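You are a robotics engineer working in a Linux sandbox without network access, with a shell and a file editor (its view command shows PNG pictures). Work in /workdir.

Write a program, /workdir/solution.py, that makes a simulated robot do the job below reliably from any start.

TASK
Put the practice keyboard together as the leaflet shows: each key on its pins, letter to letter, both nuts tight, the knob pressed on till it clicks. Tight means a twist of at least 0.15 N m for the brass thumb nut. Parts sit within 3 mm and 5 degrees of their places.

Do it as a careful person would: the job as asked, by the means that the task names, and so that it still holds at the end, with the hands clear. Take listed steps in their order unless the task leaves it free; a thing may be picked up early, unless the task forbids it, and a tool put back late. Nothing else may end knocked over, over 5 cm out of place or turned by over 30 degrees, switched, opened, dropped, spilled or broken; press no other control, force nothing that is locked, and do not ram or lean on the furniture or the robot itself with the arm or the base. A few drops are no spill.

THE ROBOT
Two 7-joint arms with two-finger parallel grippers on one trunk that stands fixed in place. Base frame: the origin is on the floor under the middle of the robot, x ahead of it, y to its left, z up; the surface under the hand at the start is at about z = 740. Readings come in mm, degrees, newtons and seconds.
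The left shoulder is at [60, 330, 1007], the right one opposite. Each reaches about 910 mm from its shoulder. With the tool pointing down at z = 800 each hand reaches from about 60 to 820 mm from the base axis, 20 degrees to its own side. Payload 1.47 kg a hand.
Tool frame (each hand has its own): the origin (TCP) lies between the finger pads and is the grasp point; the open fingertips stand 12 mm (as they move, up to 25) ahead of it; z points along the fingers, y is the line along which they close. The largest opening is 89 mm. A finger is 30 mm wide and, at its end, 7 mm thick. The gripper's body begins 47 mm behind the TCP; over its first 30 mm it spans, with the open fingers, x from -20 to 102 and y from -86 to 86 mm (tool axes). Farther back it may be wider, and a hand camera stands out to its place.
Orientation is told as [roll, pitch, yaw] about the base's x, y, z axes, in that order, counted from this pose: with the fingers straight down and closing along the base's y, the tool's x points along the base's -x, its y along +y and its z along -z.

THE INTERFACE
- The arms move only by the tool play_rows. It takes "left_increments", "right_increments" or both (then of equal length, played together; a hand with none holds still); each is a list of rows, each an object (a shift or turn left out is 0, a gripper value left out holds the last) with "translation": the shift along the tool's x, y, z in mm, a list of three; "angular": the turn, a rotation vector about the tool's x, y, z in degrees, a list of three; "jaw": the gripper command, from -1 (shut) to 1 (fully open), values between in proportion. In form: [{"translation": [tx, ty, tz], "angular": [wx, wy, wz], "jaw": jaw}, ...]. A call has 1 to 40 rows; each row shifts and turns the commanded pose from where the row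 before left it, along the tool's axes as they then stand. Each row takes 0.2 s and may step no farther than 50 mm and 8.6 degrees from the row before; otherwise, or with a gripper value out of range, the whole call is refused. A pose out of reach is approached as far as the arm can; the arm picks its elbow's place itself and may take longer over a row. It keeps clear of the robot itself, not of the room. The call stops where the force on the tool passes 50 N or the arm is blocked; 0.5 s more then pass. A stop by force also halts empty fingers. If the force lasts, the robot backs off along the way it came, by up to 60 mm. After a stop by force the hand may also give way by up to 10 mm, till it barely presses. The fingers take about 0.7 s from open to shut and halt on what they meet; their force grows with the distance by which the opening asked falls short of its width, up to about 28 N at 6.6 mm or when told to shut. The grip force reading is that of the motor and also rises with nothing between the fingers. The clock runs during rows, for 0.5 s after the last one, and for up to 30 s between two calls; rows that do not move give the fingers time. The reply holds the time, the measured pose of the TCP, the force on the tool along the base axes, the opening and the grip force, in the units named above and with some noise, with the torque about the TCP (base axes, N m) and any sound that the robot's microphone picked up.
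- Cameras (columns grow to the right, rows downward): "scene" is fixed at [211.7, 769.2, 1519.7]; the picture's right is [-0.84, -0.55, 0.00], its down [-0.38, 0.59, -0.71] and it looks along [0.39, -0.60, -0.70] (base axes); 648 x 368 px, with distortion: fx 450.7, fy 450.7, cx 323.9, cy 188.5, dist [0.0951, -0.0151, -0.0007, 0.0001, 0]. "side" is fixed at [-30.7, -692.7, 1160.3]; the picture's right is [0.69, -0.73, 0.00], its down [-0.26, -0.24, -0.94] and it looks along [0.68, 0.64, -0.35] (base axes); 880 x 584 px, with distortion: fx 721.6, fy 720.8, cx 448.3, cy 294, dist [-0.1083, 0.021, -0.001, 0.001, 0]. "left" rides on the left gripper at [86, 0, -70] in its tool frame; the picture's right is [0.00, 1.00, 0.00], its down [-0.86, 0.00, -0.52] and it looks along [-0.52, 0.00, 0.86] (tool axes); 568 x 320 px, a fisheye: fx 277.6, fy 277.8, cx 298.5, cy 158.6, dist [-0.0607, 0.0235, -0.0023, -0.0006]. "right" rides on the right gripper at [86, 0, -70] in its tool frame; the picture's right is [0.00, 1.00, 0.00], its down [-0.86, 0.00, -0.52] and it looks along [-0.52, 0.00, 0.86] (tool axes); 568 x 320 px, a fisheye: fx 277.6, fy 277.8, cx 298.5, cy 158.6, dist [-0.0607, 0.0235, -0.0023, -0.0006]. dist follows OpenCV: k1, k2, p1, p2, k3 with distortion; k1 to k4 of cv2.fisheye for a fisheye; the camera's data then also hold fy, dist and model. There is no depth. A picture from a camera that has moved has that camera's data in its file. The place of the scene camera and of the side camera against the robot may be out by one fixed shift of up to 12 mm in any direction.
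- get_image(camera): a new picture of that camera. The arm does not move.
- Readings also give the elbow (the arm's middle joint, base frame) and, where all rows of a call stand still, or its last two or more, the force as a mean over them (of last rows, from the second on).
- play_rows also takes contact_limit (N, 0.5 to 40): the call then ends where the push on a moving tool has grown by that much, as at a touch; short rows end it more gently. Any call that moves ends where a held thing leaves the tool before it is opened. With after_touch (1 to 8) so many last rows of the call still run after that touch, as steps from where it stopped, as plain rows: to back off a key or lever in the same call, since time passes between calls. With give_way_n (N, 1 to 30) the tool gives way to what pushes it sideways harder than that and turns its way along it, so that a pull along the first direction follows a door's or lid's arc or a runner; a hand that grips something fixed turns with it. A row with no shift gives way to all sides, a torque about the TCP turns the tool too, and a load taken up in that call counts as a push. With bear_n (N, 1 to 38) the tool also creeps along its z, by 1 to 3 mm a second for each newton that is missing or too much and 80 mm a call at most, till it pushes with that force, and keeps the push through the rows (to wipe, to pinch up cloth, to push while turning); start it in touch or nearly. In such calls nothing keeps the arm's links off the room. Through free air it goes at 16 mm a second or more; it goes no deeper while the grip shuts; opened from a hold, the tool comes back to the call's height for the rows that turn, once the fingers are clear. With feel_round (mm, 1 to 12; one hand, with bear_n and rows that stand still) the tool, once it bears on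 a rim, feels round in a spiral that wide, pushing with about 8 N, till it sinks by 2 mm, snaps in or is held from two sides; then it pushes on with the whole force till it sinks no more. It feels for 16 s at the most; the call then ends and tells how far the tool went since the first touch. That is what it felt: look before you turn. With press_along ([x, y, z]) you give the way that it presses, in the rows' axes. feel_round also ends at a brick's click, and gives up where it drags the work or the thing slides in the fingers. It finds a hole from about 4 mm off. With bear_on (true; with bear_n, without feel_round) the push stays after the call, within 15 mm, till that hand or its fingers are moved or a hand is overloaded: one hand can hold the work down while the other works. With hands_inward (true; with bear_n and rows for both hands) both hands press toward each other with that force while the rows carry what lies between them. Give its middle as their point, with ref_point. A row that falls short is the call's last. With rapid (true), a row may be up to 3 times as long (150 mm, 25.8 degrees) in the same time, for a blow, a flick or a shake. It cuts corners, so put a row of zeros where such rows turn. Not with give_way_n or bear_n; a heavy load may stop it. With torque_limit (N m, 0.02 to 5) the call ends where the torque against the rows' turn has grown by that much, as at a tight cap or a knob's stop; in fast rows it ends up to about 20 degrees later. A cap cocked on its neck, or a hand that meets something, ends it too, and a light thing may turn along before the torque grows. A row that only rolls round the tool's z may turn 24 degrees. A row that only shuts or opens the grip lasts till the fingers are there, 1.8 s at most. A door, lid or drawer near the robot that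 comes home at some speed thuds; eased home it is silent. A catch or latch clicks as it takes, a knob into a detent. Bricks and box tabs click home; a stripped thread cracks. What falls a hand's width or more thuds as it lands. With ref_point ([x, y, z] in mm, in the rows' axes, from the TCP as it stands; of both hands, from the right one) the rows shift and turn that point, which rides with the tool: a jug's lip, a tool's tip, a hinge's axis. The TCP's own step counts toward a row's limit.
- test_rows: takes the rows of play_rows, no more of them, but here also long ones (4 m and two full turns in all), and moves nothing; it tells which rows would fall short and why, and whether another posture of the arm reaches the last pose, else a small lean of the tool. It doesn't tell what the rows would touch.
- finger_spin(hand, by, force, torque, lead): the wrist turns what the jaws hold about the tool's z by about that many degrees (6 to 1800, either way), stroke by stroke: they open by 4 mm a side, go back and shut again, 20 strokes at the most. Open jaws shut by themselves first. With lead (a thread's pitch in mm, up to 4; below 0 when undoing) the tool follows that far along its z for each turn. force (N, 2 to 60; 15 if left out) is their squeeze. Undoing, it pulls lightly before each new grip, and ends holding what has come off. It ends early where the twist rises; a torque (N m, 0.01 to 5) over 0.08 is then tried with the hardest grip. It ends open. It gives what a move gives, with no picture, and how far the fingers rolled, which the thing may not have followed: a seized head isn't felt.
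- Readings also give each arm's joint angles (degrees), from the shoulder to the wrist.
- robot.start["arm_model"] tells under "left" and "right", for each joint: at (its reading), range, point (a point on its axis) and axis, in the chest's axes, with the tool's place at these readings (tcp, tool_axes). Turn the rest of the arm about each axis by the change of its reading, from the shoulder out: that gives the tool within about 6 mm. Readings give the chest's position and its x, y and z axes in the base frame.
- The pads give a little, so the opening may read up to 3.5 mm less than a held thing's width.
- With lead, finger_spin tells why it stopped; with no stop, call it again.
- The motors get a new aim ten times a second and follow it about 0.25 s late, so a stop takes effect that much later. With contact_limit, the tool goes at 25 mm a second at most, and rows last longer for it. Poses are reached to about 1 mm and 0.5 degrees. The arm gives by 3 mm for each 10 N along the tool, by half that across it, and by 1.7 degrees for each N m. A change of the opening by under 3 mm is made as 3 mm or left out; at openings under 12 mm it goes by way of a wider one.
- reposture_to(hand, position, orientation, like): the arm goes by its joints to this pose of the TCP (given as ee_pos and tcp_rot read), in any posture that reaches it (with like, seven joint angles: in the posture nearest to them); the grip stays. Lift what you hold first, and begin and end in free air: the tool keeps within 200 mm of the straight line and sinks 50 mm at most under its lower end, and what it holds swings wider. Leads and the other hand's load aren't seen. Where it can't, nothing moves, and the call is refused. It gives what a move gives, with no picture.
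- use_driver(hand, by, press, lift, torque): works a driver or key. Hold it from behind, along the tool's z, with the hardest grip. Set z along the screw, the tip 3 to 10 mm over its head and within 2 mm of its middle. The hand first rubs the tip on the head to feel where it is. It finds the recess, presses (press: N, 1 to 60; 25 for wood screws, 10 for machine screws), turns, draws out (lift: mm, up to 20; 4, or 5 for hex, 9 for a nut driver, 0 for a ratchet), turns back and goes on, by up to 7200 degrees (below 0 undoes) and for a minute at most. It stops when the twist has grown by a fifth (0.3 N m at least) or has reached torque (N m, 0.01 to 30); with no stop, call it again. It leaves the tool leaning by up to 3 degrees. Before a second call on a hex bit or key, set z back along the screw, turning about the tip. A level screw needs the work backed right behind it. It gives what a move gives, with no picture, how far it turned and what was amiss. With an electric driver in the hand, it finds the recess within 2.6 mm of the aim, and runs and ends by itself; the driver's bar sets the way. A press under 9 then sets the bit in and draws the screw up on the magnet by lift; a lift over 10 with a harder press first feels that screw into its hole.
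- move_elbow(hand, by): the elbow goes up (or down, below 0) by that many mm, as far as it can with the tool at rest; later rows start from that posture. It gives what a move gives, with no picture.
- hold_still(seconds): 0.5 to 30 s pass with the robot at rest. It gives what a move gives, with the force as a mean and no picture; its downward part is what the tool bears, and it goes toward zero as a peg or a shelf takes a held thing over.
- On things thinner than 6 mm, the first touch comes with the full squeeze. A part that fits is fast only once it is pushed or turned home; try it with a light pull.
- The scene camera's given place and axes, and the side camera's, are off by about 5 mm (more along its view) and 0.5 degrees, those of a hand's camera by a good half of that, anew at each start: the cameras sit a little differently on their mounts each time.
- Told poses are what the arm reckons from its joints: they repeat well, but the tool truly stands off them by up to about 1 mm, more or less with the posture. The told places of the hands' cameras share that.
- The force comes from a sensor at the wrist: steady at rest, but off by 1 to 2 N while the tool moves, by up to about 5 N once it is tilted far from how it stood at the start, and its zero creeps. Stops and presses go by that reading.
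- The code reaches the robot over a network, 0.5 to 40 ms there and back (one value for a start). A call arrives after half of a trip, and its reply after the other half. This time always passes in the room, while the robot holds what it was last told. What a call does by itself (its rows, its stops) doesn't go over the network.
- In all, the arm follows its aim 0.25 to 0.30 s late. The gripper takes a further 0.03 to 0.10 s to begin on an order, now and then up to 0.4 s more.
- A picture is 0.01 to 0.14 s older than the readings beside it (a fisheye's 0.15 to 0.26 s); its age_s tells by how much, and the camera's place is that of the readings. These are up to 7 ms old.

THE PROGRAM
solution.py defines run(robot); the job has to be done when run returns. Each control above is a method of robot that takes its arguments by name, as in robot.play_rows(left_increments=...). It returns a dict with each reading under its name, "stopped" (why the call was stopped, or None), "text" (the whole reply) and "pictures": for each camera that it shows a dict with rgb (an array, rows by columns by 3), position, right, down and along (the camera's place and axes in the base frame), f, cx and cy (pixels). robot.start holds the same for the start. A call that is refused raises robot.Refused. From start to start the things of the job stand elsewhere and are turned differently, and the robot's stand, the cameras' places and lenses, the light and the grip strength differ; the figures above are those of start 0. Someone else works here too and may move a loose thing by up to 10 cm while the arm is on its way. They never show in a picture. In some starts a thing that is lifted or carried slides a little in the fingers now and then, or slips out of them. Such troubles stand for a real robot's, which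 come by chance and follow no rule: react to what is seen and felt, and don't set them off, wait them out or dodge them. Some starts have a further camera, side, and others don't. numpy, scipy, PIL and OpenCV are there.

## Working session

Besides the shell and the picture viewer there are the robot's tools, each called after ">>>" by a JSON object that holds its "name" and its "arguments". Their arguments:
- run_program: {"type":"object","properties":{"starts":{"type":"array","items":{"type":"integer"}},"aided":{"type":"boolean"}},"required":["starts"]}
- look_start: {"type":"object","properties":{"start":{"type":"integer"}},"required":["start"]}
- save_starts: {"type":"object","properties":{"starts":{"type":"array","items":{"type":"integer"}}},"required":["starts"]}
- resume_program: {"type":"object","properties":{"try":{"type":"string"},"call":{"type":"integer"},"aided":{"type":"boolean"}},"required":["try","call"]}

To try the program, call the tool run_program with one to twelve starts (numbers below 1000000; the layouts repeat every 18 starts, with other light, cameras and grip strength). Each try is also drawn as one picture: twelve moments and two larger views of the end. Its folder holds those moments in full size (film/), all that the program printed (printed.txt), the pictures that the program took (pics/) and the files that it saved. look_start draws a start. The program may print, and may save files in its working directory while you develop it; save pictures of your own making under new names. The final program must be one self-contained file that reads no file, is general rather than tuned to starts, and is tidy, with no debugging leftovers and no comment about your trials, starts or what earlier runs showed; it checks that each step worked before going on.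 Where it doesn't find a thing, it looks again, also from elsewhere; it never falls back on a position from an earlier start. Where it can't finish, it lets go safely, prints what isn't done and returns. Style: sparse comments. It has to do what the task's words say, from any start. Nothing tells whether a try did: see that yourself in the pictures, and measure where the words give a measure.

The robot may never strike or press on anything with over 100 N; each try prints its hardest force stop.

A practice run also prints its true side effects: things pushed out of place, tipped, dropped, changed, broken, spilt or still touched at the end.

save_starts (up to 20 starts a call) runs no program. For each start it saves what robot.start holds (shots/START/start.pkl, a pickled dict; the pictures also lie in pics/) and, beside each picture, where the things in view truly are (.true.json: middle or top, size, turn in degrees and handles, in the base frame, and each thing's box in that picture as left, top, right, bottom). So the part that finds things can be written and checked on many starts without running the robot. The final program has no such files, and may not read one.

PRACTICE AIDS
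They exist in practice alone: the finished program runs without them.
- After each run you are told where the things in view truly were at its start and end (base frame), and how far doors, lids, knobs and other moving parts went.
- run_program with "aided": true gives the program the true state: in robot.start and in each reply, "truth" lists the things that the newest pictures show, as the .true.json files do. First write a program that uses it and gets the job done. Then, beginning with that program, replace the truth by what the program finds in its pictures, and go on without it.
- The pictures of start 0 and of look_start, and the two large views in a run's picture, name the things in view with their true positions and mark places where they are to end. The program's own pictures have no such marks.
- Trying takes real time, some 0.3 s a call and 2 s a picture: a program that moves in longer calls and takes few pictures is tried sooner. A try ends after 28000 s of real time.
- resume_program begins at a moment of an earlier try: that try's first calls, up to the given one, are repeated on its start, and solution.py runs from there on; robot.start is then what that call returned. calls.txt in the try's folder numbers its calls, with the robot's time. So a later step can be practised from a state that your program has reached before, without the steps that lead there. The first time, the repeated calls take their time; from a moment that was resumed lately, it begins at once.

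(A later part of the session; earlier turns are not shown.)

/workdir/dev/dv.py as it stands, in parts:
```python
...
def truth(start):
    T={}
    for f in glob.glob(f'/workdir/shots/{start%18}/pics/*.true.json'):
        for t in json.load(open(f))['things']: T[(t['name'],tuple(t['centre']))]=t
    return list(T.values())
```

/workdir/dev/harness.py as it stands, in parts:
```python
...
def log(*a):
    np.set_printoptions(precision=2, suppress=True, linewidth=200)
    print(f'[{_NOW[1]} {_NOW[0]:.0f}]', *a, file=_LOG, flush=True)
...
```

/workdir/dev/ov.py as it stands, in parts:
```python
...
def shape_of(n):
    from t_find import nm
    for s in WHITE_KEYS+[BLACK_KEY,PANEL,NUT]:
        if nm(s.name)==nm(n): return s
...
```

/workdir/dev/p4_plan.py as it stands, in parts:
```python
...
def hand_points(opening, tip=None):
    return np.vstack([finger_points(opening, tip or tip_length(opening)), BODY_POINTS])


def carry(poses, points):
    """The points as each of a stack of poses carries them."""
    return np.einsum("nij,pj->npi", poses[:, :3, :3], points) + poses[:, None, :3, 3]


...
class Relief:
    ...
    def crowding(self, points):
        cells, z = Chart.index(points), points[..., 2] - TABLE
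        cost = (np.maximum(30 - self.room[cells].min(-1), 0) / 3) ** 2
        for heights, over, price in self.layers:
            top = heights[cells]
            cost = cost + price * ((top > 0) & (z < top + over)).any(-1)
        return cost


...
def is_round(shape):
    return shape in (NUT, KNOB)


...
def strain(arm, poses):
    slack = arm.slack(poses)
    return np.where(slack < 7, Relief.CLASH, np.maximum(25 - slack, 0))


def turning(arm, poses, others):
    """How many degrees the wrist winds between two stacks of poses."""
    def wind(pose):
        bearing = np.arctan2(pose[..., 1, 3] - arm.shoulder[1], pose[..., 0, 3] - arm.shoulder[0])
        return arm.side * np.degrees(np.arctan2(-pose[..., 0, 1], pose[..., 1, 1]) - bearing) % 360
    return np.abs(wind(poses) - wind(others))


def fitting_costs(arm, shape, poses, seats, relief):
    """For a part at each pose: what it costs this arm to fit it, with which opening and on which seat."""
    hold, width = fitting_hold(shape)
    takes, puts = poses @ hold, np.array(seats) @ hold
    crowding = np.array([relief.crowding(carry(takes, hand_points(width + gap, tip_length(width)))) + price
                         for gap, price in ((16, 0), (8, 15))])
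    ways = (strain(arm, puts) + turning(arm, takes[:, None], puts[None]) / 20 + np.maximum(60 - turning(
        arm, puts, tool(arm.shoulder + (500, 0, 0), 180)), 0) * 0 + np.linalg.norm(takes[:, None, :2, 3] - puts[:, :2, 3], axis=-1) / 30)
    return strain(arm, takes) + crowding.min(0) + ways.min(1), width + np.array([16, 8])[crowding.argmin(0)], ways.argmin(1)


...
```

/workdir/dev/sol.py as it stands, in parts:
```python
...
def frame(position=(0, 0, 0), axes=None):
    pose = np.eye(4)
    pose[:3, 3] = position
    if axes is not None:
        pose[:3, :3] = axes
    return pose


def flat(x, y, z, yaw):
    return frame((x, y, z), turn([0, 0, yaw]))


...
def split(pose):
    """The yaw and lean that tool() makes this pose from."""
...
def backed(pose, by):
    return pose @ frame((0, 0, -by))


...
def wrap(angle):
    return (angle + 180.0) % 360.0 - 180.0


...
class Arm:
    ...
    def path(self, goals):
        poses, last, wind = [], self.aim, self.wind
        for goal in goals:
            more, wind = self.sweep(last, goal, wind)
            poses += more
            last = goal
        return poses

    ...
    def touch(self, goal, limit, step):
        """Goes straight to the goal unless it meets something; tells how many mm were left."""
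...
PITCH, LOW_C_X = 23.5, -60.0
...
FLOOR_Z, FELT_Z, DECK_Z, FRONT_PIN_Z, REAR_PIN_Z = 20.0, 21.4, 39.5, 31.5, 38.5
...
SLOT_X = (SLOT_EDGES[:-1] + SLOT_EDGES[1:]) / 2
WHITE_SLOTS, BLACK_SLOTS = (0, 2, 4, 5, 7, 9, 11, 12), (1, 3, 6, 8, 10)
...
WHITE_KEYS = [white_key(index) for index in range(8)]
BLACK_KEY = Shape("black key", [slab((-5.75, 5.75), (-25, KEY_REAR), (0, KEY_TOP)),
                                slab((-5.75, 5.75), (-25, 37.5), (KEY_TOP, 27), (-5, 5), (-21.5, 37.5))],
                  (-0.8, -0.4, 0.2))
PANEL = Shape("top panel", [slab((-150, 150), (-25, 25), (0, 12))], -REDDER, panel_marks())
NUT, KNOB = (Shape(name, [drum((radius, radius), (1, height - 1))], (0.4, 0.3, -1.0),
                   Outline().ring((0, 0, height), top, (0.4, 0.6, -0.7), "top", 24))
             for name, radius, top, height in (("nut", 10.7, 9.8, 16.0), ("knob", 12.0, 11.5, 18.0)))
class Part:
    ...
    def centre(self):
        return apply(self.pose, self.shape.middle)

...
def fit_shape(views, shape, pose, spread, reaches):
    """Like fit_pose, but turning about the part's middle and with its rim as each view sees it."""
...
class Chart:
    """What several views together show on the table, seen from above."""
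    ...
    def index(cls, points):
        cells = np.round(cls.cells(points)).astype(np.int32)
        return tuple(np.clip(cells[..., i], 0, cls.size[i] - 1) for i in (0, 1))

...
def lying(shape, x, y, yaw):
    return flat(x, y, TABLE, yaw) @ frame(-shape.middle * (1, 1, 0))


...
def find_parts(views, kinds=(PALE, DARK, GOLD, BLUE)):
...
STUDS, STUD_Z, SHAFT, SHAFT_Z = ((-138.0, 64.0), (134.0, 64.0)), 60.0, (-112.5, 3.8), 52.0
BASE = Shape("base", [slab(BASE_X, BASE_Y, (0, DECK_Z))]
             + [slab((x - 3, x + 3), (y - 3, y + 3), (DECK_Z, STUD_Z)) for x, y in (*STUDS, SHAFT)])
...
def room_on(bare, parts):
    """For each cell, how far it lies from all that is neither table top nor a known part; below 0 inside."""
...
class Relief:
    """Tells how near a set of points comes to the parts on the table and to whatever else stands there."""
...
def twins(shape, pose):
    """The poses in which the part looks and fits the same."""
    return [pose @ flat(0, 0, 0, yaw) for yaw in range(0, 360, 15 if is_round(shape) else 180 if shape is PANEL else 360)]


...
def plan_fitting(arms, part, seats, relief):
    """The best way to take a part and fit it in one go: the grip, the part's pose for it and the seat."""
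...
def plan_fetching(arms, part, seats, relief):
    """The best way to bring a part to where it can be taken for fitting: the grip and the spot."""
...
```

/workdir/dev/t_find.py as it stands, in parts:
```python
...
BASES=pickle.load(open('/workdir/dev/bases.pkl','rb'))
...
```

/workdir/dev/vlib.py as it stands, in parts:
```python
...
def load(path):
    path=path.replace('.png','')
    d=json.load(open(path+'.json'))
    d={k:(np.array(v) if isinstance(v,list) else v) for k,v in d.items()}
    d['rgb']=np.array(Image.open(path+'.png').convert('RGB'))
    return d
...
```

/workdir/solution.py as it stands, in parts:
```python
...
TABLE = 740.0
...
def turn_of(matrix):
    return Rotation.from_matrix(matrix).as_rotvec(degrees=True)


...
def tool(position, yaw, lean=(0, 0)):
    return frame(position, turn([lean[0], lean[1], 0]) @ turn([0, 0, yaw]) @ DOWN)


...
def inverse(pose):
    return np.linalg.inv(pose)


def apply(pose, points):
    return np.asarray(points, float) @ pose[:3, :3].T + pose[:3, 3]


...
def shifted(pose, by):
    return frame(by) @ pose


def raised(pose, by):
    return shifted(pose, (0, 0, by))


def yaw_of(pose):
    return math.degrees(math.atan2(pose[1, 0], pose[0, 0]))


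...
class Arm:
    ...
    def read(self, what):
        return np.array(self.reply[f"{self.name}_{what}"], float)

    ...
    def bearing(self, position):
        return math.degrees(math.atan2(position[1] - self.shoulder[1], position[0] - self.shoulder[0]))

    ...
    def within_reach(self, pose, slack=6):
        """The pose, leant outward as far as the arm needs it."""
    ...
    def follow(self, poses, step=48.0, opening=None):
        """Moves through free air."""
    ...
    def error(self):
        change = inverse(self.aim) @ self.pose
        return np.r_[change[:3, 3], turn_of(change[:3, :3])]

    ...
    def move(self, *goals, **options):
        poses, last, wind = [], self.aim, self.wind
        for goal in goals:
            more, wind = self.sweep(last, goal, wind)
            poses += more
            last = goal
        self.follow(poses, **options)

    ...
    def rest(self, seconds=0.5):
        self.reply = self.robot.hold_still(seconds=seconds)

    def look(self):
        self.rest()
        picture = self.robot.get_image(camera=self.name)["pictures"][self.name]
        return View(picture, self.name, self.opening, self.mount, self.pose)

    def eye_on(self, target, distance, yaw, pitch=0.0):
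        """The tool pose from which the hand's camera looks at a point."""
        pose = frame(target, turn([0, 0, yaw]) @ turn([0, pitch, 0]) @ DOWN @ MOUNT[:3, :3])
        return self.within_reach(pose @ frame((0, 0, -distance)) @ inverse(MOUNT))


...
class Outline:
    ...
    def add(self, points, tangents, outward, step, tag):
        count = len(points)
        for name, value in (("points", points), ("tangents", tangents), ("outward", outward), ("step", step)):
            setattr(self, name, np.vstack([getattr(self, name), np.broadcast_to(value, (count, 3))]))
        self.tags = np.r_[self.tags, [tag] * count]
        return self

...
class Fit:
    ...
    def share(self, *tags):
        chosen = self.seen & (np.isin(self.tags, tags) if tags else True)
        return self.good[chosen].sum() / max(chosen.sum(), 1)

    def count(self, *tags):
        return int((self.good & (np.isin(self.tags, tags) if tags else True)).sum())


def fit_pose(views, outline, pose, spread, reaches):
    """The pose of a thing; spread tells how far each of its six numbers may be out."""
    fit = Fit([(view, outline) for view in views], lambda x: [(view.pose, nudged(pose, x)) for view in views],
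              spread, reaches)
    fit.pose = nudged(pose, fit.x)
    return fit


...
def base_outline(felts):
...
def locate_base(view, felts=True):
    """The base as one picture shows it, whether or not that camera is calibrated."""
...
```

View /tmp/a.png

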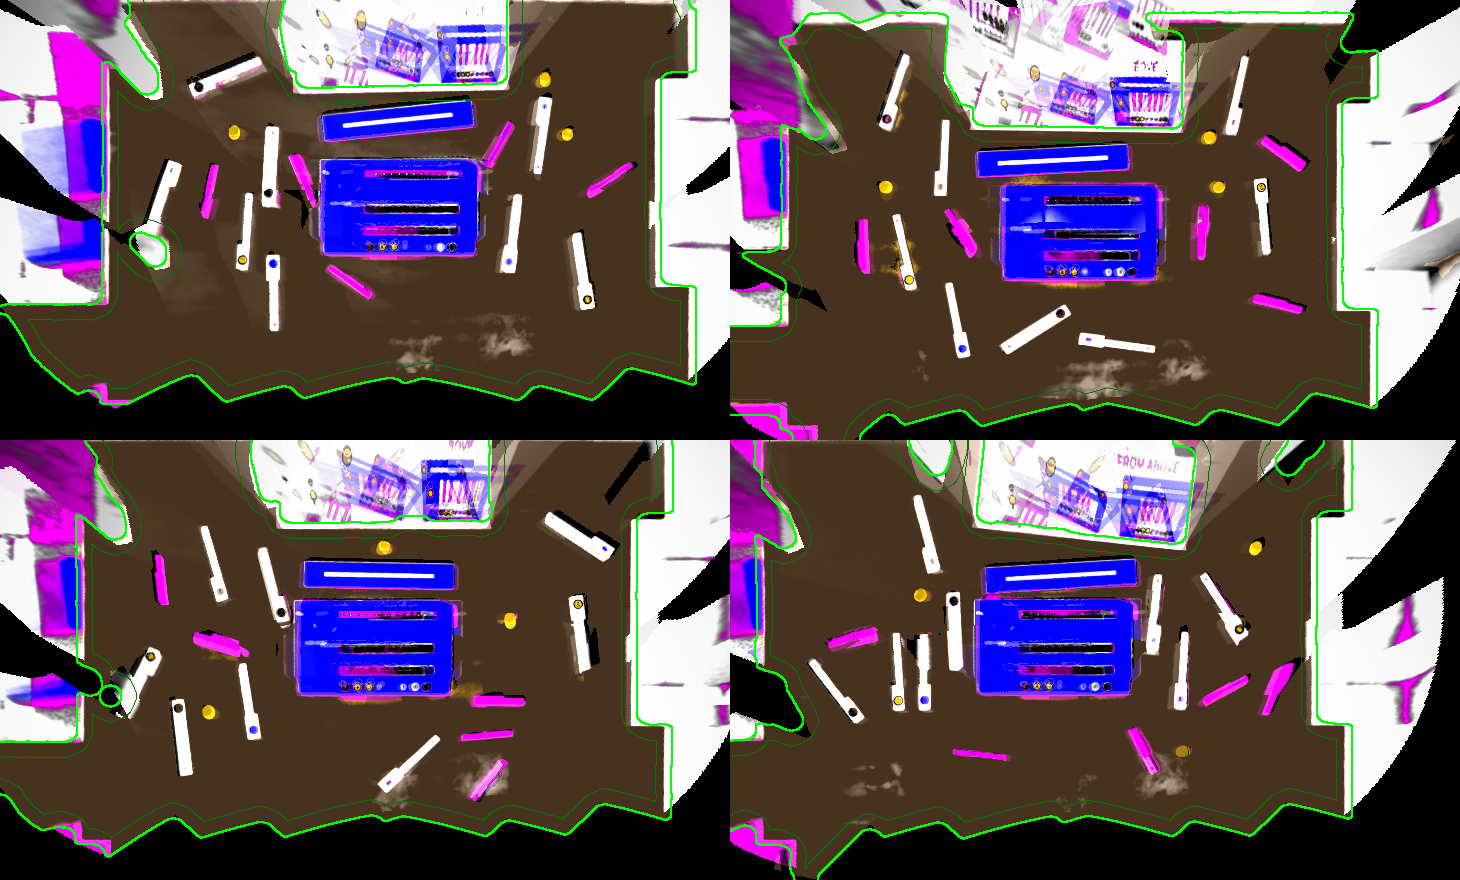

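```bash
cd /workdir/dev; cat > t_plan.py <<'E'
from dv import *
from ov import shape_of
from t_find import BASES
import time
class R: pass
def seats_for(shape,base,k=0):
    if shape in WHITE_KEYS: return [base@frame((LOW_C_X+PITCH*WHITE_KEYS.index(shape),0,FELT_Z))]
    if shape is BLACK_KEY: return [base@frame((SLOT_X[s],0,FELT_Z)) for s in BLACK_SLOTS]
    if shape is PANEL: return twins(shape,base@frame((-2,64,DECK_Z)))
    return [t for p in STUDS for t in twins(shape,base@frame((*p,51.5)))]
for s in map(int,sys.argv[1:]):
    r=R(); r.start=pickle.load(open(f'/workdir/shots/{s}/start.pkl','rb')); arms=[Arm(r,'left'),Arm(r,'right')]
    bx,by=BASES[s]; base=flat(bx,by,740,-90)
    x,y=np.mgrid[:Chart.size[0],:Chart.size[1]]*2.+Chart.corner[:,None,None]
    bare=(x>bx-380)&(x<bx+380)&(y<by+680)&(y>by-530)&~((x>bx+225)&(abs(y-by)<210))&~((y<by-485)&(x>bx-130)&(x<bx+280))
    room=room_on(bare,[]); parts=[]
    for t in truth(s):
        sh=shape_of(t['name']); parts.append(Part(sh,lying(sh,*t['centre'][:2],t['yaw'])))
    order=[BLACK_KEY]+WHITE_KEYS+[PANEL,NUT]
    parts.sort(key=lambda p:order.index(p.shape)); out=[]; t0=time.time()
    while parts:
        p=parts.pop(0); rel=Relief(parts+[Part(BASE,base)],room); seats=seats_for(p.shape,base)
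        g,pose,seat=plan_fitting(arms,p,seats,rel)
        if g.cost>100:
            f,spot=plan_fetching(arms,p,seats,rel)
            if f is None: out.append(f'{p.shape.name}{p.centre[:2].round()} NONE'); continue
            b=f.before; sk=wrap(split(b)[0]-split(f.after)[0])
            out.append(f"{p.shape.name[:6]}{p.centre[:2].round()} d{g.cost:.0f} f{f.cost:.0f} {f.arm.name[0]} at{b[:2,3].round()} sk{sk:.0f} ln{split(f.after)[1].round()} >{spot[:2,3].round()}")
    print(s,f'{time.time()-t0:.0f}s',*out,sep='\n   ')
E
timeout 550 python3 t_plan.py 0 1 2 3 4 5 6 7 8 > /tmp/o1 2>&1 &
timeout 550 python3 t_plan.py 9 10 11 12 13 14 15 16 17 > /tmp/o2 2>&1; wait; cat /tmp/o1 /tmp/o2
```

```text
0
   6s
   low C[885. 386.] d1018 f139 l at[  6. -55.] sk36 ln[36. -0.] >[458.  72.]
   F[ 768. -241.] d1020 f23 r at[-5. 20.] sk0 ln[ 0. -0.] >[ 698. -216.]
   top pa[800.  43.] d1308 f300 l at[-67.  -2.] sk0 ln[  6. -28.] >[458.  96.]
   nut[ 884. -251.] d1010 f48 r at[ 3. 10.] sk0 ln[-35.   9.] >[ 698. -168.]
1
   2s
   black [792.  14.] d1683 f596 r at[ 3. 72.] sk0 ln[-28.  10.] >[ 602. -120.]
   D[ 761. -261.] d1029 f23 r at[ 0. 20.] sk0 ln[ 0. -0.] >[ 698. -168.]
2
   6s
   black [ 733. -268.] d515 f24 r at[ 0. 25.] sk0 ln[ 0. -0.] >[ 554. -168.]
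   low C[855. 506.] d1023 f63 l at[ -0. -69.] sk0 ln[16. -0.] >[530. 360.]
   F[ 848. -180.] d1014 f41 r at[ -0. -51.] sk0 ln[16. -0.] >[626. -72.]
   nut[ 765. -120.] d1020 f15 r at[-1.  2.] sk0 ln[-7. -4.] >[698. -72.]
3
   4s
   B[832. 456.] d1236 f46 l at[ 5. 67.] sk0 ln[-8.  0.] >[626. 360.]
   top pa[740. 112.] d194 f201 l at[-62.  -2.] sk0 ln[ 6. -8.] >[410. 120.]
4
   8s
   D[ 747. -303.] d804 f24 r at[ 0. -4.] sk0 ln[ 0. -0.] >[ 698. -264.]
   F[ 585. -260.] d216 f20 r at[-5. -4.] sk0 ln[ 0. -0.] >[ 578. -264.]
   B[849. 352.] d1449 f123 l at[-1. 55.] sk-36 ln[36. -0.] >[698. 384.]
   top pa[728.  87.] d106 f129 l at[-41.   0.] sk0 ln[ 0. -4.] >[410. 120.]
   nut[ 613. -392.] d651 f238 r at[3. 4.] sk0 ln[-14.   8.] >[ 626. -312.]
5
   4s
   E[716. 536.] d1024 f25 l at[ 5. -4.] sk0 ln[ 0. -0.] >[698. 528.]
   nut[ 533. -361.] d258 f41 r at[-4. -3.] sk0 ln[  8. -14.] >[ 554. -312.]
6
   4s
   F[ 852. -321.] d1943 f124 r at[-11.  55.] sk-36 ln[36. -0.] >[ 578. -144.]
   top pa[770.  80.] d1085 f164 l at[-48.   0.] sk0 ln[ -0. -32.] >[458. 144.]
   nut[827.  71.] d1389 f293 l at[ 5. -9.] sk0 ln[31. 18.] >[698. 288.]
7
   5s
   B[841. 350.] d1513 f40 l at[ 5. 65.] sk0 ln[-4.  0.] >[674. 336.]
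   top pa[735.  30.] d1176 f193 l at[-21.  -2.] sk0 ln[ 6. -4.] >[410.  96.]
   nut[ 533. -440.] d620 f221 r at[0. 5.] sk0 ln[-16.   0.] >[ 578. -264.]
8
   3s
   black [ 879. -256.] d1013 f50 r at[ -0. -21.] sk0 ln[24. -0.] >[ 602. -120.]
   top pa[745.  59.] d1266 f278 l at[-1. -2.] sk0 ln[ 6. -4.] >[650. 384.]
9
   7s
   black [ 719. -359.] d662 f93 r at[-0. 75.] sk0 ln[-36.  -0.] >[ 602. -288.]
   F[ 771. -228.] d1021 f30 r at[-5. -1.] sk0 ln[-8.  0.] >[ 698. -168.]
   top pa[715. 119.] d101 f108 l at[19.  1.] sk0 ln[-3. -4.] >[650. 384.]
   nut[ 796. -297.] d1010 f21 r at[0. 3.] sk0 ln[-8.  0.] >[ 698. -192.]
10
   6s
   black [ 609. -365.] d219 f88 r at[ -0. -25.] sk0 ln[36. -0.] >[ 554. -312.]
   F[ 801. -316.] d1016 f44 r at[ -0. -68.] sk0 ln[12. -0.] >[ 698. -240.]
   top pa[737. 102.] d258 f171 r at[47. -1.] sk0 ln[ 3. 28.] >[410.  96.]
   nut[ 894. -157.] d1257 f292 r at[-9. -5.] sk0 ln[ 18. -31.] >[ 698. -120.]
11
   4s
   B[807. 502.] d1027 f52 l at[ 5. 68.] sk0 ln[-12.   0.] >[698. 408.]
   top pa[733.  76.] d205 f171 l at[21. -2.] sk0 ln[6. 4.] >[410. 192.]
12
   8s
   black [ 538. -253.] d1404 f50 r at[-0. 69.] sk0 ln[-16.  -0.] >[ 578. -120.]
   D[ 705. -148.] d1017 f25 r at[ 0. -4.] sk0 ln[ 0. -0.] >[ 554. -168.]
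   B[850. 448.] d1038 f38 l at[ -0. -67.] sk0 ln[ 8. -0.] >[674. 480.]
   top pa[767. 177.] d124 f130 l at[-21.  -1.] sk0 ln[ 3. -4.] >[458. 216.]
   nut[ 823. -214.] d1010 f34 r at[-3. -5.] sk0 ln[ 17. -10.] >[650. -24.]
13
   8s
   black [ 672. -135.] d102 f37 r at[0. 5.] sk0 ln[ 0. -0.] >[ 674. -168.]
   D[ 827. -276.] d1334 f34 r at[ 0. 65.] sk0 ln[-4.  0.] >[ 698. -216.]
   top pa[722.  53.] d103 f111 l at[-20.  -1.] sk0 ln[ 3. -0.] >[410.  96.]
   nut[ 754. -129.] d1162 f28 r at[4. 1.] sk0 ln[-3. 12.] >[ 698. -168.]
14
   5s
   black [ 516. -308.] d238 f166 l at[ -2. -24.] sk-12 ln[36. -0.] >[506. -72.]
   F[ 795. -114.] d1014 f41 r at[  0. -64.] sk0 ln[ 0. -0.] >[410. 120.]
   B[847. 471.] d1018 f54 l at[ -0. -68.] sk0 ln[12. -0.] >[410.  24.]
   top pa[733. 105.] d146 f165 l at[21.  2.] sk0 ln[-6.  4.] >[410. 168.]
15
   6s
   black [ 654. -385.] d523 f364 r at[  3. -20.] sk0 ln[20. 10.] >[ 650. -288.]
   F[ 753. -315.] d1029 f24 r at[-5. 20.] sk0 ln[ 0. -0.] >[ 698. -264.]
   high C[674. 297.] d309 f22 l at[ 0. -4.] sk0 ln[ 0. -0.] >[626. 312.]
   top pa[731.  96.] d118 f140 l at[-41.   0.] sk0 ln[ 0. -4.] >[410. 120.]
16
   5s
   F[ 554. -361.] d209 f119 r at[ -0. -74.] sk0 ln[32. -0.] >[ 554. -288.]
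   B[775. 511.] d1024 f73 l at[ 7. -4.] sk0 ln[0. 5.] >[698. 408.]
   top pa[744.  83.] d262 f247 l at[-40.  -2.] sk0 ln[ 6. -0.] >[410. 144.]
17
   4s
   black [ 733. -141.] d1789 f24 r at[ 0. 45.] sk0 ln[ 0. -0.] >[ 698. -192.]
   low C[782. 306.] d1208 f34 l at[-5. 21.] sk0 ln[-4. -0.] >[434. 216.]
   top pa[744.  58.] d1246 f256 l at[-20.  -2.] sk0 ln[ 6. -0.] >[650. 336.]
   nut[ 613. -395.] d123 f24 r at[-4.  0.] sk0 ln[  0. -12.] >[ 626. -360.]
```

```bash
cd /workdir/dev; python3 - <<'E'
s=open('p4_plan.py').read()
s=s.replace('''        cost = (np.maximum(30 - self.room[cells].min(-1), 0) / 3) ** 2
''','''        cost = (np.maximum(30 - (self.room[cells] + np.clip(0.3 * z, 0, 20) * (z < 140)).min(-1), 0) / 3) ** 2
''')
s=s.replace('''    ways = (strain(arm, puts) + turning(arm, takes[:, None], puts[None]) / 20 + np.maximum(60 - turning(
        arm, puts, tool(arm.shoulder + (500, 0, 0), 180)), 0) * 0 + np.linalg.norm(takes[:, None, :2, 3] - puts[:, :2, 3], axis=-1) / 30)
''','''    ways = (strain(arm, puts) + turning(arm, takes[:, None], puts[None]) / 20
            + np.linalg.norm(takes[:, None, :2, 3] - puts[:, :2, 3], axis=-1) / 30)
''')
open('p4_plan.py','w').write(s)
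E
cat > p5_job.py <<'E'


# ---------------------------------------------------------------- the job

class Lost(Trouble):
    """A part is not where it was thought to be."""


class Job:
    def __init__(self, robot):
        self.arms = [Arm(robot, "left"), Arm(robot, "right")]
        self.base, self.loose, self.fitted = None, [], []
        self.room = np.full(Chart.size, 99.0)
        self.parked = set()

    # -- moving about

    def relief(self, without=None):
        return Relief([Part(BASE, self.base)] + [part for part in self.fitted + self.loose if part is not without], self.room)

    def park(self, arm):
        if arm not in self.parked:
            goal = tool((320, 340 * arm.side, 1090), 10 * arm.side)
            if self.base is None:
                arm.move(raised(arm.aim, max(0, 1120 - arm.aim[2, 3]) * (abs(arm.aim[1, 3]) > 380)), goal)
            else:
                self.travel(arm, goal)
            self.parked.add(arm)

    def use(self, arm):
        for other in self.arms:
            if other is not arm:
                self.park(other)
        self.parked.discard(arm)

    def travel(self, arm, goal, opening=None, part=None, hold=None):
        """Goes up, across and down to a pose by the way that keeps best clear of everything."""
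        points = hand_points(max(opening or 0, arm.opening))
        if part:
            points = np.vstack([points, apply(inverse(hold), part.shape.edges.points[::2])])
        relief, hub, routes = self.relief(part), self.base[:2, 3] - (110, 0), []
        for height, pulls in itertools.product((25, 48, 70, 90, 130), ((0, 0), (0.4, 0), (0, 0.4), (0.4, 0.4), (0.9, 0.9))):
            ends = [raised(pose, max(0, TABLE + height - apply(pose, points)[:, 2].min())) for pose in (arm.aim, goal)]
            inner = [shifted(pose, (*(pull * (hub - pose[:2, 3])), 0)) for pose, pull in zip(ends, pulls) if pull]
            across = [arm.within_reach(pose, 4) for pose in [ends[0]] + inner + [ends[1]]]
            poses = arm.path(across)
            risen = np.array(poses[len(arm.path(across[:1])) - 1:])
            crowding = relief.crowding(carry(risen, points))
            routes.append((crowding.max() + crowding.mean() + len(poses) / 2 + height / 10, across))
        cost, across = min(routes, key=lambda route: route[0])
        log('travel', arm.name, round(cost), len(across), goal[:3, 3], split(goal))  #dev
        goals = [arm.aim] + across + [goal]
        goals = [b for a, b in zip(goals, goals[1:]) if not np.allclose(a, b, atol=1e-3)]
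        arm.move(*goals or [goal], opening=opening)

    # -- looking

    def set_up(self):
        """Calibrates each hand's camera on the base and looks the table over."""
        views = []
        for arm in self.arms:
            self.park(arm)
        for arm in self.arms:
            self.use(arm)
            self.calibrate(arm)
            sweep = ((-60, -170), (-60, 150), (-340, 140), (-400, -60), (-300, -180)) if arm.side > 0 else (
                (100, -170), (100, 170), (300, 150), (300, -140))
            views += [self.survey(arm, apply(self.base, (x, y, 0))) for x, y in sweep]
        self.loose, chart = find_parts(views)
        rounds = sorted((part for part in self.loose if part.shape is NUT), key=lambda part: -part.shine)
        rounds[0].shape = KNOB
        self.room = room_on(chart.bare, self.loose + [Part(BASE, self.base)])
        log('parts', [(p.shape.name, p.centre[:2].round().tolist(), round(p.merit, 2)) for p in self.loose])  #dev

    def calibrate(self, arm):
        arm.move(arm.eye_on((550, 90, 760), 290, 0), opening=89)
        view = arm.look()
        views, fits = [view], [locate_base(view)]
        for y, distance, yaw, pitch in ((-60, 165, 0, -5), (-70, 220, 90, 0), (-70, 210, 170, 15)):
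            arm.move(arm.eye_on(apply(fits[0].pose, (22, y, 20)), distance, yaw * arm.side, pitch))
            view = arm.look()
            fit = locate_base(view)
            if fit:
                views.append(view)
                fits.append(fit)
        fit = calibrate(views, fits)
        arm.mount, self.base = fit.mount, fit.pose
        log('cal', len(views), fit.x[:10], self.base[:3, 3], yaw_of(self.base), fit.share())  #dev

    def survey(self, arm, target):
        arm.move(arm.eye_on(target, 290, arm.side * max(0, arm.side * arm.bearing(target) + 5), 15), opening=89)
        return arm.look()

    def sight_base(self, view):
        fit = fit_pose([view], base_outline(False), self.base, (2, 2, 0.4, 0.05, 0.05, 0.7), (4, 3, 2, 1.5))
        log('base', fit.x, fit.count('dot'), fit.count('slot'), round(fit.share(), 2))  #dev
        return fit.pose

    def sight_held(self, view, shape, hold):
        """The tool's pose in the frame of the part that it holds."""
        fit = fit_shape([view], shape, view.tool @ inverse(hold), (0.5, 2, 1, 1.5, 0.5, 0.5), ((4, 3), (2, 1.5)))
        log('held', fit.x, fit.count(), round(fit.share(), 2), fit.doubt)  #dev
        return inverse(fit.pose) @ view.tool

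    # -- taking and laying down

    def take(self, part, grip):
        arm = grip.arm
        self.use(arm)
        self.travel(arm, arm.within_reach(backed(part.pose @ grip.before, 70)), max(60, grip.opening))
        view = arm.look()
        fit = fit_shape([view], part.shape, part.pose, (4, 4, 0.3, 0.01, 0.01, 0.01 if is_round(part.shape) else 3),
                        ((8, 5), (3, 2, 1.5)))
        log('take', part.shape.name, fit.x, fit.count(), round(fit.share(), 2))  #dev
        if fit.share() < 0.4:
            raise Lost(f"the {part.shape.name} is not where it was")
        part.pose = fit.pose
        goal = part.pose @ grip.before
        clear = part.shape.high[2] + TABLE + 8 - apply(goal, hand_points(grip.opening))[:, 2].min()
        arm.move(backed(goal, clear + 15), backed(goal, clear), opening=grip.opening)
        left = arm.touch(goal, 4, 4)
        width = arm.grip(0)
        log('gripped', left, width, arm.read('finger_force'), arm.read('ft_force'), arm.error())  #dev
        hold = self.sight_held(arm.look(), part.shape, grip.after)
        arm.follow([raised(arm.aim, 12)], 6)
        arm.rest(); log('weight', arm.read('ft_force'), arm.read('moment'), arm.opening)  #dev
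        return hold

    def lay(self, part, grip, spot):
        arm, goal = grip.arm, spot @ grip.after
        self.travel(arm, raised(goal, 10), part=part, hold=grip.after)
        left = arm.touch(raised(goal, -1), 2, 2)
        log('laid', left, arm.opening)  #dev
        arm.grip(grip.width + 14)
        arm.move(backed(arm.aim, 40))
        part.pose = spot

    def fetch(self, part, seats):
        grip, spot = plan_fetching(self.arms, part, seats, self.relief(part))
        log('fetch', part.shape.name, grip.arm.name, grip.cost, grip.before[:3, 3], split(grip.before), spot[:3, 3], yaw_of(spot))  #dev
        self.take(part, grip)
        self.lay(part, grip, spot)

    # -- fitting

    def fit(self, shape, places):
        """Fits one part of this shape at one of these places on the base; tells which."""
        for _ in range(3):
            seats = [seat for place in places for seat in self.seats(shape, place)]
            plans = [(part, *plan_fitting(self.arms, part, seats, self.relief(part))) for part in self.loose if part.shape is shape]
            part, grip, pose, seat = min(plans, key=lambda plan: plan[1].cost)
            log('plan', shape.name, part.centre, grip.arm.name, grip.cost, grip.opening)  #dev
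            if grip.cost < 130:
                break
            self.fetch(part, seats)
        part.pose = pose
        local = inverse(self.base) @ seat
        hold = self.take(part, grip)
        (self.fit_panel if shape is PANEL else self.fit_nut if shape is NUT else self.fit_knob if shape is KNOB
         else self.fit_key)(part, grip, hold, local)
        part.pose = self.base @ local
        self.loose.remove(part)
        self.fitted.append(part)
        return min(places, key=lambda place: math.dist(place, local[:3, 3]))

    def seats(self, shape, place):
        seats = twins(shape, self.base @ frame(place))
        return [seat for seat in seats if abs(wrap(yaw_of(seat))) < 20] if is_round(shape) else seats

    def hover(self, part, grip, hold, local, height):
        arm = grip.arm
        self.travel(arm, raised(self.base @ local, height) @ grip.after, part=part, hold=hold)
        view = arm.look()
        base, now = self.sight_base(view), self.sight_held(view, part.shape, grip.after)
        change = now @ inverse(hold)
        log('slip', change[:3, 3], turn_of(change[:3, :3]), arm.opening)  #dev
        return base @ local

    def fit_key(self, part, grip, hold, local):
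        arm, white = grip.arm, part.shape is not BLACK_KEY
        seat = self.hover(part, grip, hold, local, 33 if white else 24)
        goal = raised(seat, 7.5 if white else -0.5) @ grip.after
        arm.move(raised(goal, 24))
        left = arm.touch(goal, 3, 2)
        arm.rest()
        log('down', left, arm.read('ft_force'), arm.read('moment'), arm.error())  #dev
        self.sight_held(arm.look(), part.shape, grip.after)
        arm.grip(grip.width + 7)
        arm.move(raised(arm.aim, 20), raised(arm.aim, 55))
        arm.grip(80)
        view = arm.look()
        fit = fit_shape([view], part.shape, seat, (1, 2, 3, 2, 0.5, 0.7), ((4, 3), (2, 1.5)))
        log('seated', fit.x, fit.count(), round(fit.share(), 2), fit.doubt)  #dev

    def assemble(self):
        places = [(SLOT_X[slot], 0, FELT_Z) for slot in BLACK_SLOTS]
        while places:
            places.remove(self.fit(BLACK_KEY, places))
        for index, shape in enumerate(WHITE_KEYS[:3]):
            self.fit(shape, [(LOW_C_X + index * PITCH, 0, FELT_Z)])


def run(robot):
    job = Job(robot)
    job.set_up()
    job.assemble()
E
cat > mk.sh <<'E'
cd /workdir/dev; cat p[0-9]*.py $1 harness.py > ../solution.py; python3 -m py_compile ../solution.py
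E
sh mk.sh
```

```text
(no output)
```

>>> {"name": "run_program", "arguments": {"starts": [0]}}

```text
start 0: the program ran to its end; ended at 426 s after 264 calls; force stops 0; side effects: none; picture: runs/007_start0/film.png
truly, at the start (base frame, mm): low c piano key middle [885.0, 386.0, 748.0], turned -158.0 degrees; black piano key middle [683.0, 232.0, 753.0], turned 113.0 degrees; note d piano key middle [497.0, -327.0, 748.0], turned -81.0 degrees; black piano key middle [476.0, 138.0, 753.0], turned -36.0 degrees; note e piano key middle [576.0, 349.0, 748.0], turned -94.0 degrees; note f piano key middle [768.0, -241.0, 748.0], turned 82.0 degrees; black piano key middle [684.0, -383.0, 753.0], turned -149.0 degrees; note g piano key middle [453.0, 291.0, 748.0], turned 90.0 degrees; black piano key middle [662.0, 419.0, 753.0], turned 77.0 degrees; note a piano key middle [572.0, -186.0, 748.0], turned -97.0 degrees; black piano key middle [751.0, -158.0, 753.0], turned -119.0 degrees; note b piano key middle [644.0, 514.0, 748.0], turned 71.0 degrees; high c piano key middle [710.0, 297.0, 748.0], turned -93.0 degrees; top panel middle [800.0, 43.0, 746.0], turned -84.0 degrees; brass thumb nut middle [884.0, -251.0, 748.0], turned 121.0 degrees; brass thumb nut middle [772.0, -297.0, 748.0], turned 18.0 degrees
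truly, at the end (base frame, mm): low c piano key middle [625.0, 98.0, 770.0], turned -90.0 degrees; black piano key middle [650.0, 61.0, 775.0], turned -90.0 degrees; note d piano key middle [625.0, 75.0, 770.0], turned -90.0 degrees; black piano key middle [649.0, 89.0, 775.0], turned -90.0 degrees; note e piano key middle [625.0, 51.0, 770.0], turned -90.0 degrees; note f piano key middle [768.0, -241.0, 748.0], turned 82.0 degrees; black piano key middle [650.0, -7.0, 775.0], turned -90.0 degrees; note g piano key middle [453.0, 291.0, 748.0], turned 90.0 degrees; black piano key middle [650.0, 19.0, 775.0], turned -90.0 degrees; note a piano key middle [572.0, -186.0, 748.0], turned -97.0 degrees; black piano key middle [649.0, -35.0, 775.0], turned -90.0 degrees; note b piano key middle [644.0, 514.0, 748.0], turned 71.0 degrees; high c piano key middle [710.0, 297.0, 748.0], turned -93.0 degrees; top panel middle [800.0, 43.0, 746.0], turned -84.0 degrees; brass thumb nut middle [884.0, -251.0, 748.0], turned 121.0 degrees; brass thumb nut middle [772.0, -297.0, 748.0], turned 18.0 degrees
```

```bash
cd /workdir/runs/007_start0; grep -v travel log.txt | cut -c1-260 | head -150
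```

```text
[5 8] view 0 left
[8 11] view 1 left
[11 17] view 2 left
[14 22] view 3 left
[14 22] cal 4 [ 0.9   3.83  4.77 -0.05  0.2  -0.24 -2.13  6.6  -0.03  0.25] [623.95  38.32 739.97] -89.99186616627767 0.9721496953872933
[17 30] view 4 left
[20 34] view 5 left
[23 37] view 6 left
[26 40] view 7 left
[29 44] view 8 left
[33 51] view 9 right
[36 54] view 10 right
[39 60] view 11 right
[42 65] view 12 right
[42 65] cal 3 [ 0.81 -5.54 -6.17 -0.29  0.06 -0.06 -1.31 -6.48 -0.05  0.1 ] [623.96  37.87 739.95] -90.10203854265528 0.991421568627451
[45 73] view 13 right
[48 77] view 14 right
[51 80] view 15 right
[54 83] view 16 right
[54 83] parts [('B', [643.0, 514.0], np.float64(0.94)), ('A', [573.0, -186.0], np.float64(0.94)), ('low C', [884.0, 386.0], np.float64(0.94)), ('F', [768.0, -241.0], np.float64(0.93)), ('E', [576.0, 349.0], np.float64(0.92)), ('D', [497.0, -327.0], np.float64(
[54 83] plan black key [ 750.73 -157.45  752.86] right 5.98759401378373 27.5
[57 100] view 17 right
[57 100] take black key [ 0.4   0.67 -0.1  -0.   -0.    0.22] 76 0.67
[60 104] gripped 0.0 12.0 27.7 [ 0.1 -0.3  1.3] [-0.39  0.25 -0.71 -0.2   0.1   0.19]
[62 105] view 18 right
[62 105] held [-0.45  0.42 -1.01  0.18 -0.27  0.11] 41 0.95 [0.1  0.34 0.46 0.37 0.33 0.12]
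[64 107] weight [ 0.1 -0.4 -0.7] [0.06 0.01 0.  ] 12.0
[67 112] view 19 right
[67 112] base [-0.28 -0.23 -0.21  0.01  0.01  0.08] 127 46 0.99
[67 112] held [ 0.02 -0.17 -0.66 -0.28  0.25 -0.03] 22 0.69 [0.11 0.42 0.58 0.45 0.4  0.13]
[67 112] slip [-0.29  0.7  -0.55] [ 0.46 -0.52  0.14] 12.0
[70 117] down 0.0 [ 0.1 -0.5  2.3] [ 0.06  0.03 -0.01] [-0.62  0.07 -1.64  0.01  0.01 -0.13]
[72 118] view 20 right
[72 118] held [-0.06 -0.17 -0.65  1.16  0.19 -0.19] 20 0.65 [0.29 0.36 0.81 1.11 0.34 0.35]
[77 122] view 21 right
[77 122] seated [ 0.88  0.08  1.85  2.56  0.03 -0.79] 48 0.44 [0.09 0.49 1.09 0.87 0.44 0.14]
[77 122] plan black key [476.41 138.94 753.17] left 8.542525842152473 27.5
[81 134] view 22 left
[81 134] take black key [-0.07 -0.94 -0.2  -0.   -0.   -0.13] 71 0.65
[84 138] gripped 0.0 12.0 27.8 [0.  0.1 0.4] [-0.82  0.19  0.1  -0.2   0.2   0.1 ]
[86 139] view 23 left
[86 139] held [-0.49  0.79 -0.75  0.66 -0.23  0.56] 34 0.77 [0.1  0.27 0.76 1.04 0.33 0.12]
[88 141] weight [ 0.1  0.1 -0.2] [-0.04  0.02  0.02] 12.0
[91 146] view 24 left
[91 146] base [-0.66  0.33  0.14  0.    0.01  0.17] 82 70 0.99
[91 146] held [-0.65  0.29 -0.2   0.17 -0.33  0.25] 24 0.44 [0.08 0.37 0.62 0.52 0.36 0.11]
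[91 146] slip [ 0.27  0.63 -0.77] [0.5  0.1  0.31] 12.0
[94 151] down 0.0 [ 0.1  0.  -0.1] [-0.03  0.01  0.02] [-0.48 -0.12 -0.47  0.21  0.   -0.13]
[96 152] view 25 left
[96 152] held [-0.57 -0.15 -0.65  0.69 -0.24  0.19] 31 0.56 [0.08 1.21 0.8  1.11 0.37 0.1 ]
[101 156] view 26 left
[101 156] seated [  0.5    3.68 -11.97   2.03  -0.     0.14] 57 0.51 [0.07 0.48 1.44 1.69 0.5  0.13]
[101 156] plan black key [ 685.32 -382.7   753.34] right 13.323624019776908 27.5
[105 166] view 27 right
[105 166] take black key [ 0.81 -0.05 -0.14 -0.   -0.   -0.21] 77 0.68
[108 171] gripped 0.0 12.0 27.6 [-0.4 -0.6  0.1] [ 0.58  0.54 -0.47  0.1   0.1  -0.15]
[110 172] view 28 right
[110 172] held [-0.19  0.76 -1.07 -0.26 -0.2   0.16] 33 0.92 [0.1  0.38 0.51 0.4  0.33 0.12]
[112 174] weight [ 0.3 -0.5 -0.7] [ 0.07  0.05 -0.01] 12.0
[115 179] view 29 right
[115 179] base [-0.48 -0.1  -0.03  0.02  0.02  0.1 ] 127 68 0.99
[115 179] held [-0.45  0.55 -0.55 -0.85 -0.07  0.25] 26 0.72 [0.13 0.47 0.63 0.47 0.41 0.17]
[115 179] slip [ 0.25  0.36 -0.78] [ 0.59 -0.13 -0.1 ] 12.0
[118 184] down 0.0 [-0.2 -0.6  0.5] [ 0.07 -0.02  0.  ] [-0.05  0.32 -1.46  0.02 -0.18  0.1 ]
[120 185] view 30 right
[120 185] held [-0.02 -0.06  0.24 -0.35  0.2  -0.1 ] 16 0.55 [0.31 0.39 0.82 1.12 0.45 0.37]
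[125 189] view 31 right
[125 189] seated [ 0.9   1.61 -0.89  4.1   0.19 -0.78] 47 0.42 [0.08 0.51 1.16 0.95 0.47 0.15]
[125 189] plan black key [682.67 232.03 753.11] left 15.696668111174032 27.5
[130 206] view 32 left
[130 206] take black key [-0.14 -0.1  -0.23 -0.   -0.    0.02] 84 0.76
[133 210] gripped 0.0 12.0 27.7 [0.3 0.3 0.3] [ 0.31  0.29 -0.89  0.    0.   -0.03]
[135 211] view 33 left
[135 211] held [-0.49  1.18 -1.88  0.32 -0.35  0.11] 49 0.88 [0.06 0.23 0.36 0.33 0.28 0.08]
[137 213] weight [ 0.2  0.1 -0.2] [-0.03  0.03  0.01] 12.0
[140 223] view 34 left
[140 223] base [-0.6   0.35  0.34 -0.    0.    0.16] 75 70 1.0
[140 223] held [-0.8   0.8  -0.05 -0.62 -0.36  0.38] 26 0.5 [0.08 0.4  0.64 0.52 0.37 0.12]
[140 223] slip [ 0.17  0.63 -2.25] [ 0.95  0.01 -0.28] 12.0
[143 226] down 13.77670110502012 [ 0.3  0.  -0.1] [-0.01  0.06  0.02] [-0.38 -0.17 -0.2  -0.09  0.09  0.06]
[145 227] view 35 left
[145 227] held [-0.73  1.13 -0.19  0.02 -0.31  0.33] 24 0.46 [0.09 0.35 0.81 1.17 0.35 0.12]
[150 232] view 36 left
[150 232] seated [ 0.72  2.45 -6.46  2.31 -0.01  0.  ] 46 0.42 [0.08 0.58 1.86 1.87 0.46 0.18]
[150 232] plan black key [661.17 419.04 753.47] left 19.804885478827618 27.5
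[153 239] view 37 left
[153 239] take black key [-0.06 -0.3   0.16 -0.   -0.    0.03] 104 0.95
[156 243] gripped 0.0 12.0 27.8 [0.2 0.1 0.3] [ 0.77 -0.19  0.76 -0.1   0.1  -0.2 ]
[158 244] view 38 left
[158 244] held [-0.25  1.94 -0.12  0.46  0.03  0.08] 46 0.94 [0.08 0.26 0.75 1.03 0.28 0.1 ]
[160 246] weight [ 0.1  0.1 -0.3] [-0.03  0.01  0.01] 12.0
[163 254] view 39 left
[163 254] base [-0.38  0.29  0.47 -0.01  0.    0.16] 66 70 1.0
[163 254] held [-0.54  1.81 -0.05 -0.21 -0.09  0.37] 29 0.57 [0.08 0.36 0.8  1.23 0.31 0.11]
[163 254] slip [ 0.14  0.28 -0.37] [ 0.67  0.12 -0.29] 12.0
[166 258] down 13.247532999726342 [ 0.   0.2 -0.1] [-0.03  0.03  0.01] [-0.17 -0.28 -0.2   0.   -0.1   0.05]
[168 259] view 40 left
[168 259] held [-0.92  1.56 -0.2   0.04 -0.21  0.21] 39 0.65 [0.08 0.34 0.8  1.16 0.32 0.1 ]
[173 263] view 41 left
[173 263] seated [ 0.93 -0.29  2.04  2.3   0.03 -0.38] 40 0.36 [0.09 0.5  1.56 1.48 0.5  0.18]
[173 263] plan low C [884.23 385.85 748.05] right 1076.265929759765 38.5
[173 263] fetch low C left 143.1220775260135 [  6.26 -54.62  31.65] (126.0, array([29.12, 21.16])) [458.  72. 740.] 180.0
[177 276] view 42 left
[177 276] take low C [-0.6   0.66  0.1  -0.    0.   -0.24] 138 0.95
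[180 280] gripped 0.0 22.4 28.0 [-0.1 -0.1  2.8] [-1.46  0.68 -1.66  0.19 -0.1   0.12]
[182 281] view 43 left
[182 281] held [-0.79  3.24 -1.69 -0.46 -0.16  0.27] 90 0.85 [0.05 0.99 0.14 0.13 0.31 0.06]
[184 284] weight [ 0.3  0.1 -0.3] [-0.02  0.05 -0.02] 22.4
[186 291] laid 3.3530339279932555 22.4
[188 292] plan low C [458.  71. 748.] right 9.048381654861611 38.5
[193 312] view 44 right
[193 312] take low C [-1.09  5.8  -0.02 -0.   -0.    0.29] 139 0.95
[196 315] gripped 0.0 22.4 27.9 [-0.1  0.1  0.2] [ 1.2  -1.16 -1.69 -0.2   0.3  -0.01]
[198 316] view 45 right
[198 316] held [-0.34  0.73  1.72  2.4  -0.03  0.08] 63 0.94 [0.08 0.42 0.41 0.54 0.43 0.06]
[200 318] weight [ 0.1  0.  -0.5] [0.01 0.03 0.  ] 22.4
[203 324] view 46 right
[203 324] base [-0.23 -0.31 -0.13  0.02  0.03  0.06] 126 70 0.99
[203 324] held [-0.04  0.21  0.73  0.68 -0.    0.07] 60 0.83 [0.07 0.48 0.44 0.6  0.44 0.05]
[203 324] slip [-0.3   0.77  0.96] [ 1.72 -0.03  0.01] 22.4
[206 328] down 12.546649721411116 [ 0.1  0.2 -0.4] [-0.02  0.05  0.  ] [ 0.74  1.93  0.01 -0.16  0.12 -0.33]
[208 329] view 47 right
[208 329] held [0.01 0.41 1.25 1.69 0.1  0.01] 69 0.96 [0.07 0.45 0.4  0.55 0.44 0.06]
[213 333] view 48 right
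[213 333] seated [-0.22 -0.41  1.91 -0.53 -0.   -0.17] 139 0.95 [0.07 0.32 0.43 0.19 0.48 0.04]
[213 333] plan D [ 497.27 -326.67  748.12] right 29.87946939007992 38.5
[217 346] view 49 right
[217 346] take D [-0.1  -0.44  0.04 -0.   -0.    0.14] 147 0.99
[220 349] gripped 0.0 22.4 28.0 [ 0.2  0.  -0.4] [-0.41  0.5  -0.21 -0.    0.1  -0.12]
[222 350] view 50 right
[222 350] held [-0.12 -0.35  1.14  1.15  0.05 -0.36] 77 0.85 [0.07 0.45 0.37 0.5  0.45 0.05]
[224 352] weight [ 0.1  0.1 -0.7] [-0.03  0.03  0.  ] 22.4
[228 366] view 51 right
[228 366] base [-0.36 -0.   -0.07  0.02  0.02  0.05] 125 70 0.98
[228 366] held [-0.01 -1.25  2.07  0.71 -0.06 -0.22] 80 0.88 [0.07 0.46 0.37 0.52 0.44 0.05]
[228 366] slip [-0.14  0.96 -0.94] [ 0.44  0.11 -0.14] 22.4
[231 370] down 0.0 [-0.1 -0.2 -0.6] [-0.03  0.    0.01] [-0.03  0.75 -0.09  0.02  0.02  0.05]
[233 372] view 52 right
[233 372] held [ 0.04 -0.09  1.21  1.09 -0.01 -0.24] 77 0.83 [0.07 0.46 0.41 0.52 0.45 0.05]
[238 376] view 53 right
[238 376] seated [ 0.28  0.17  0.21  0.37 -0.05 -0.4 ] 124 0.84 [0.07 0.34 0.41 0.18 0.46 0.05]
[238 376] plan E [576.1  349.37 748.19] left 38.448874557843745 38.5
[243 396] view 54 left
[243 396] take E [-0.25 -0.05  0.26 -0.   -0.   -0.05] 137 0.93
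[246 399] gripped 0.0 22.4 28.0 [0.5 0.2 0. ] [-0.12  0.34 -0.42  0.2  -0.2  -0.05]
[248 400] view 55 left
[248 400] held [-0.02 -0.59 -0.69 -0.68 -0.11 -0.27] 85 0.9 [0.06 0.35 0.26 0.36 0.43 0.04]
[250 402] weight [ 0.7  0.1 -0.4] [-0.03  0.11  0.02] 22.4
[254 416] view 56 left
[254 416] base [-0.66  0.16  0.34 -0.    0.    0.15] 128 70 1.0
```

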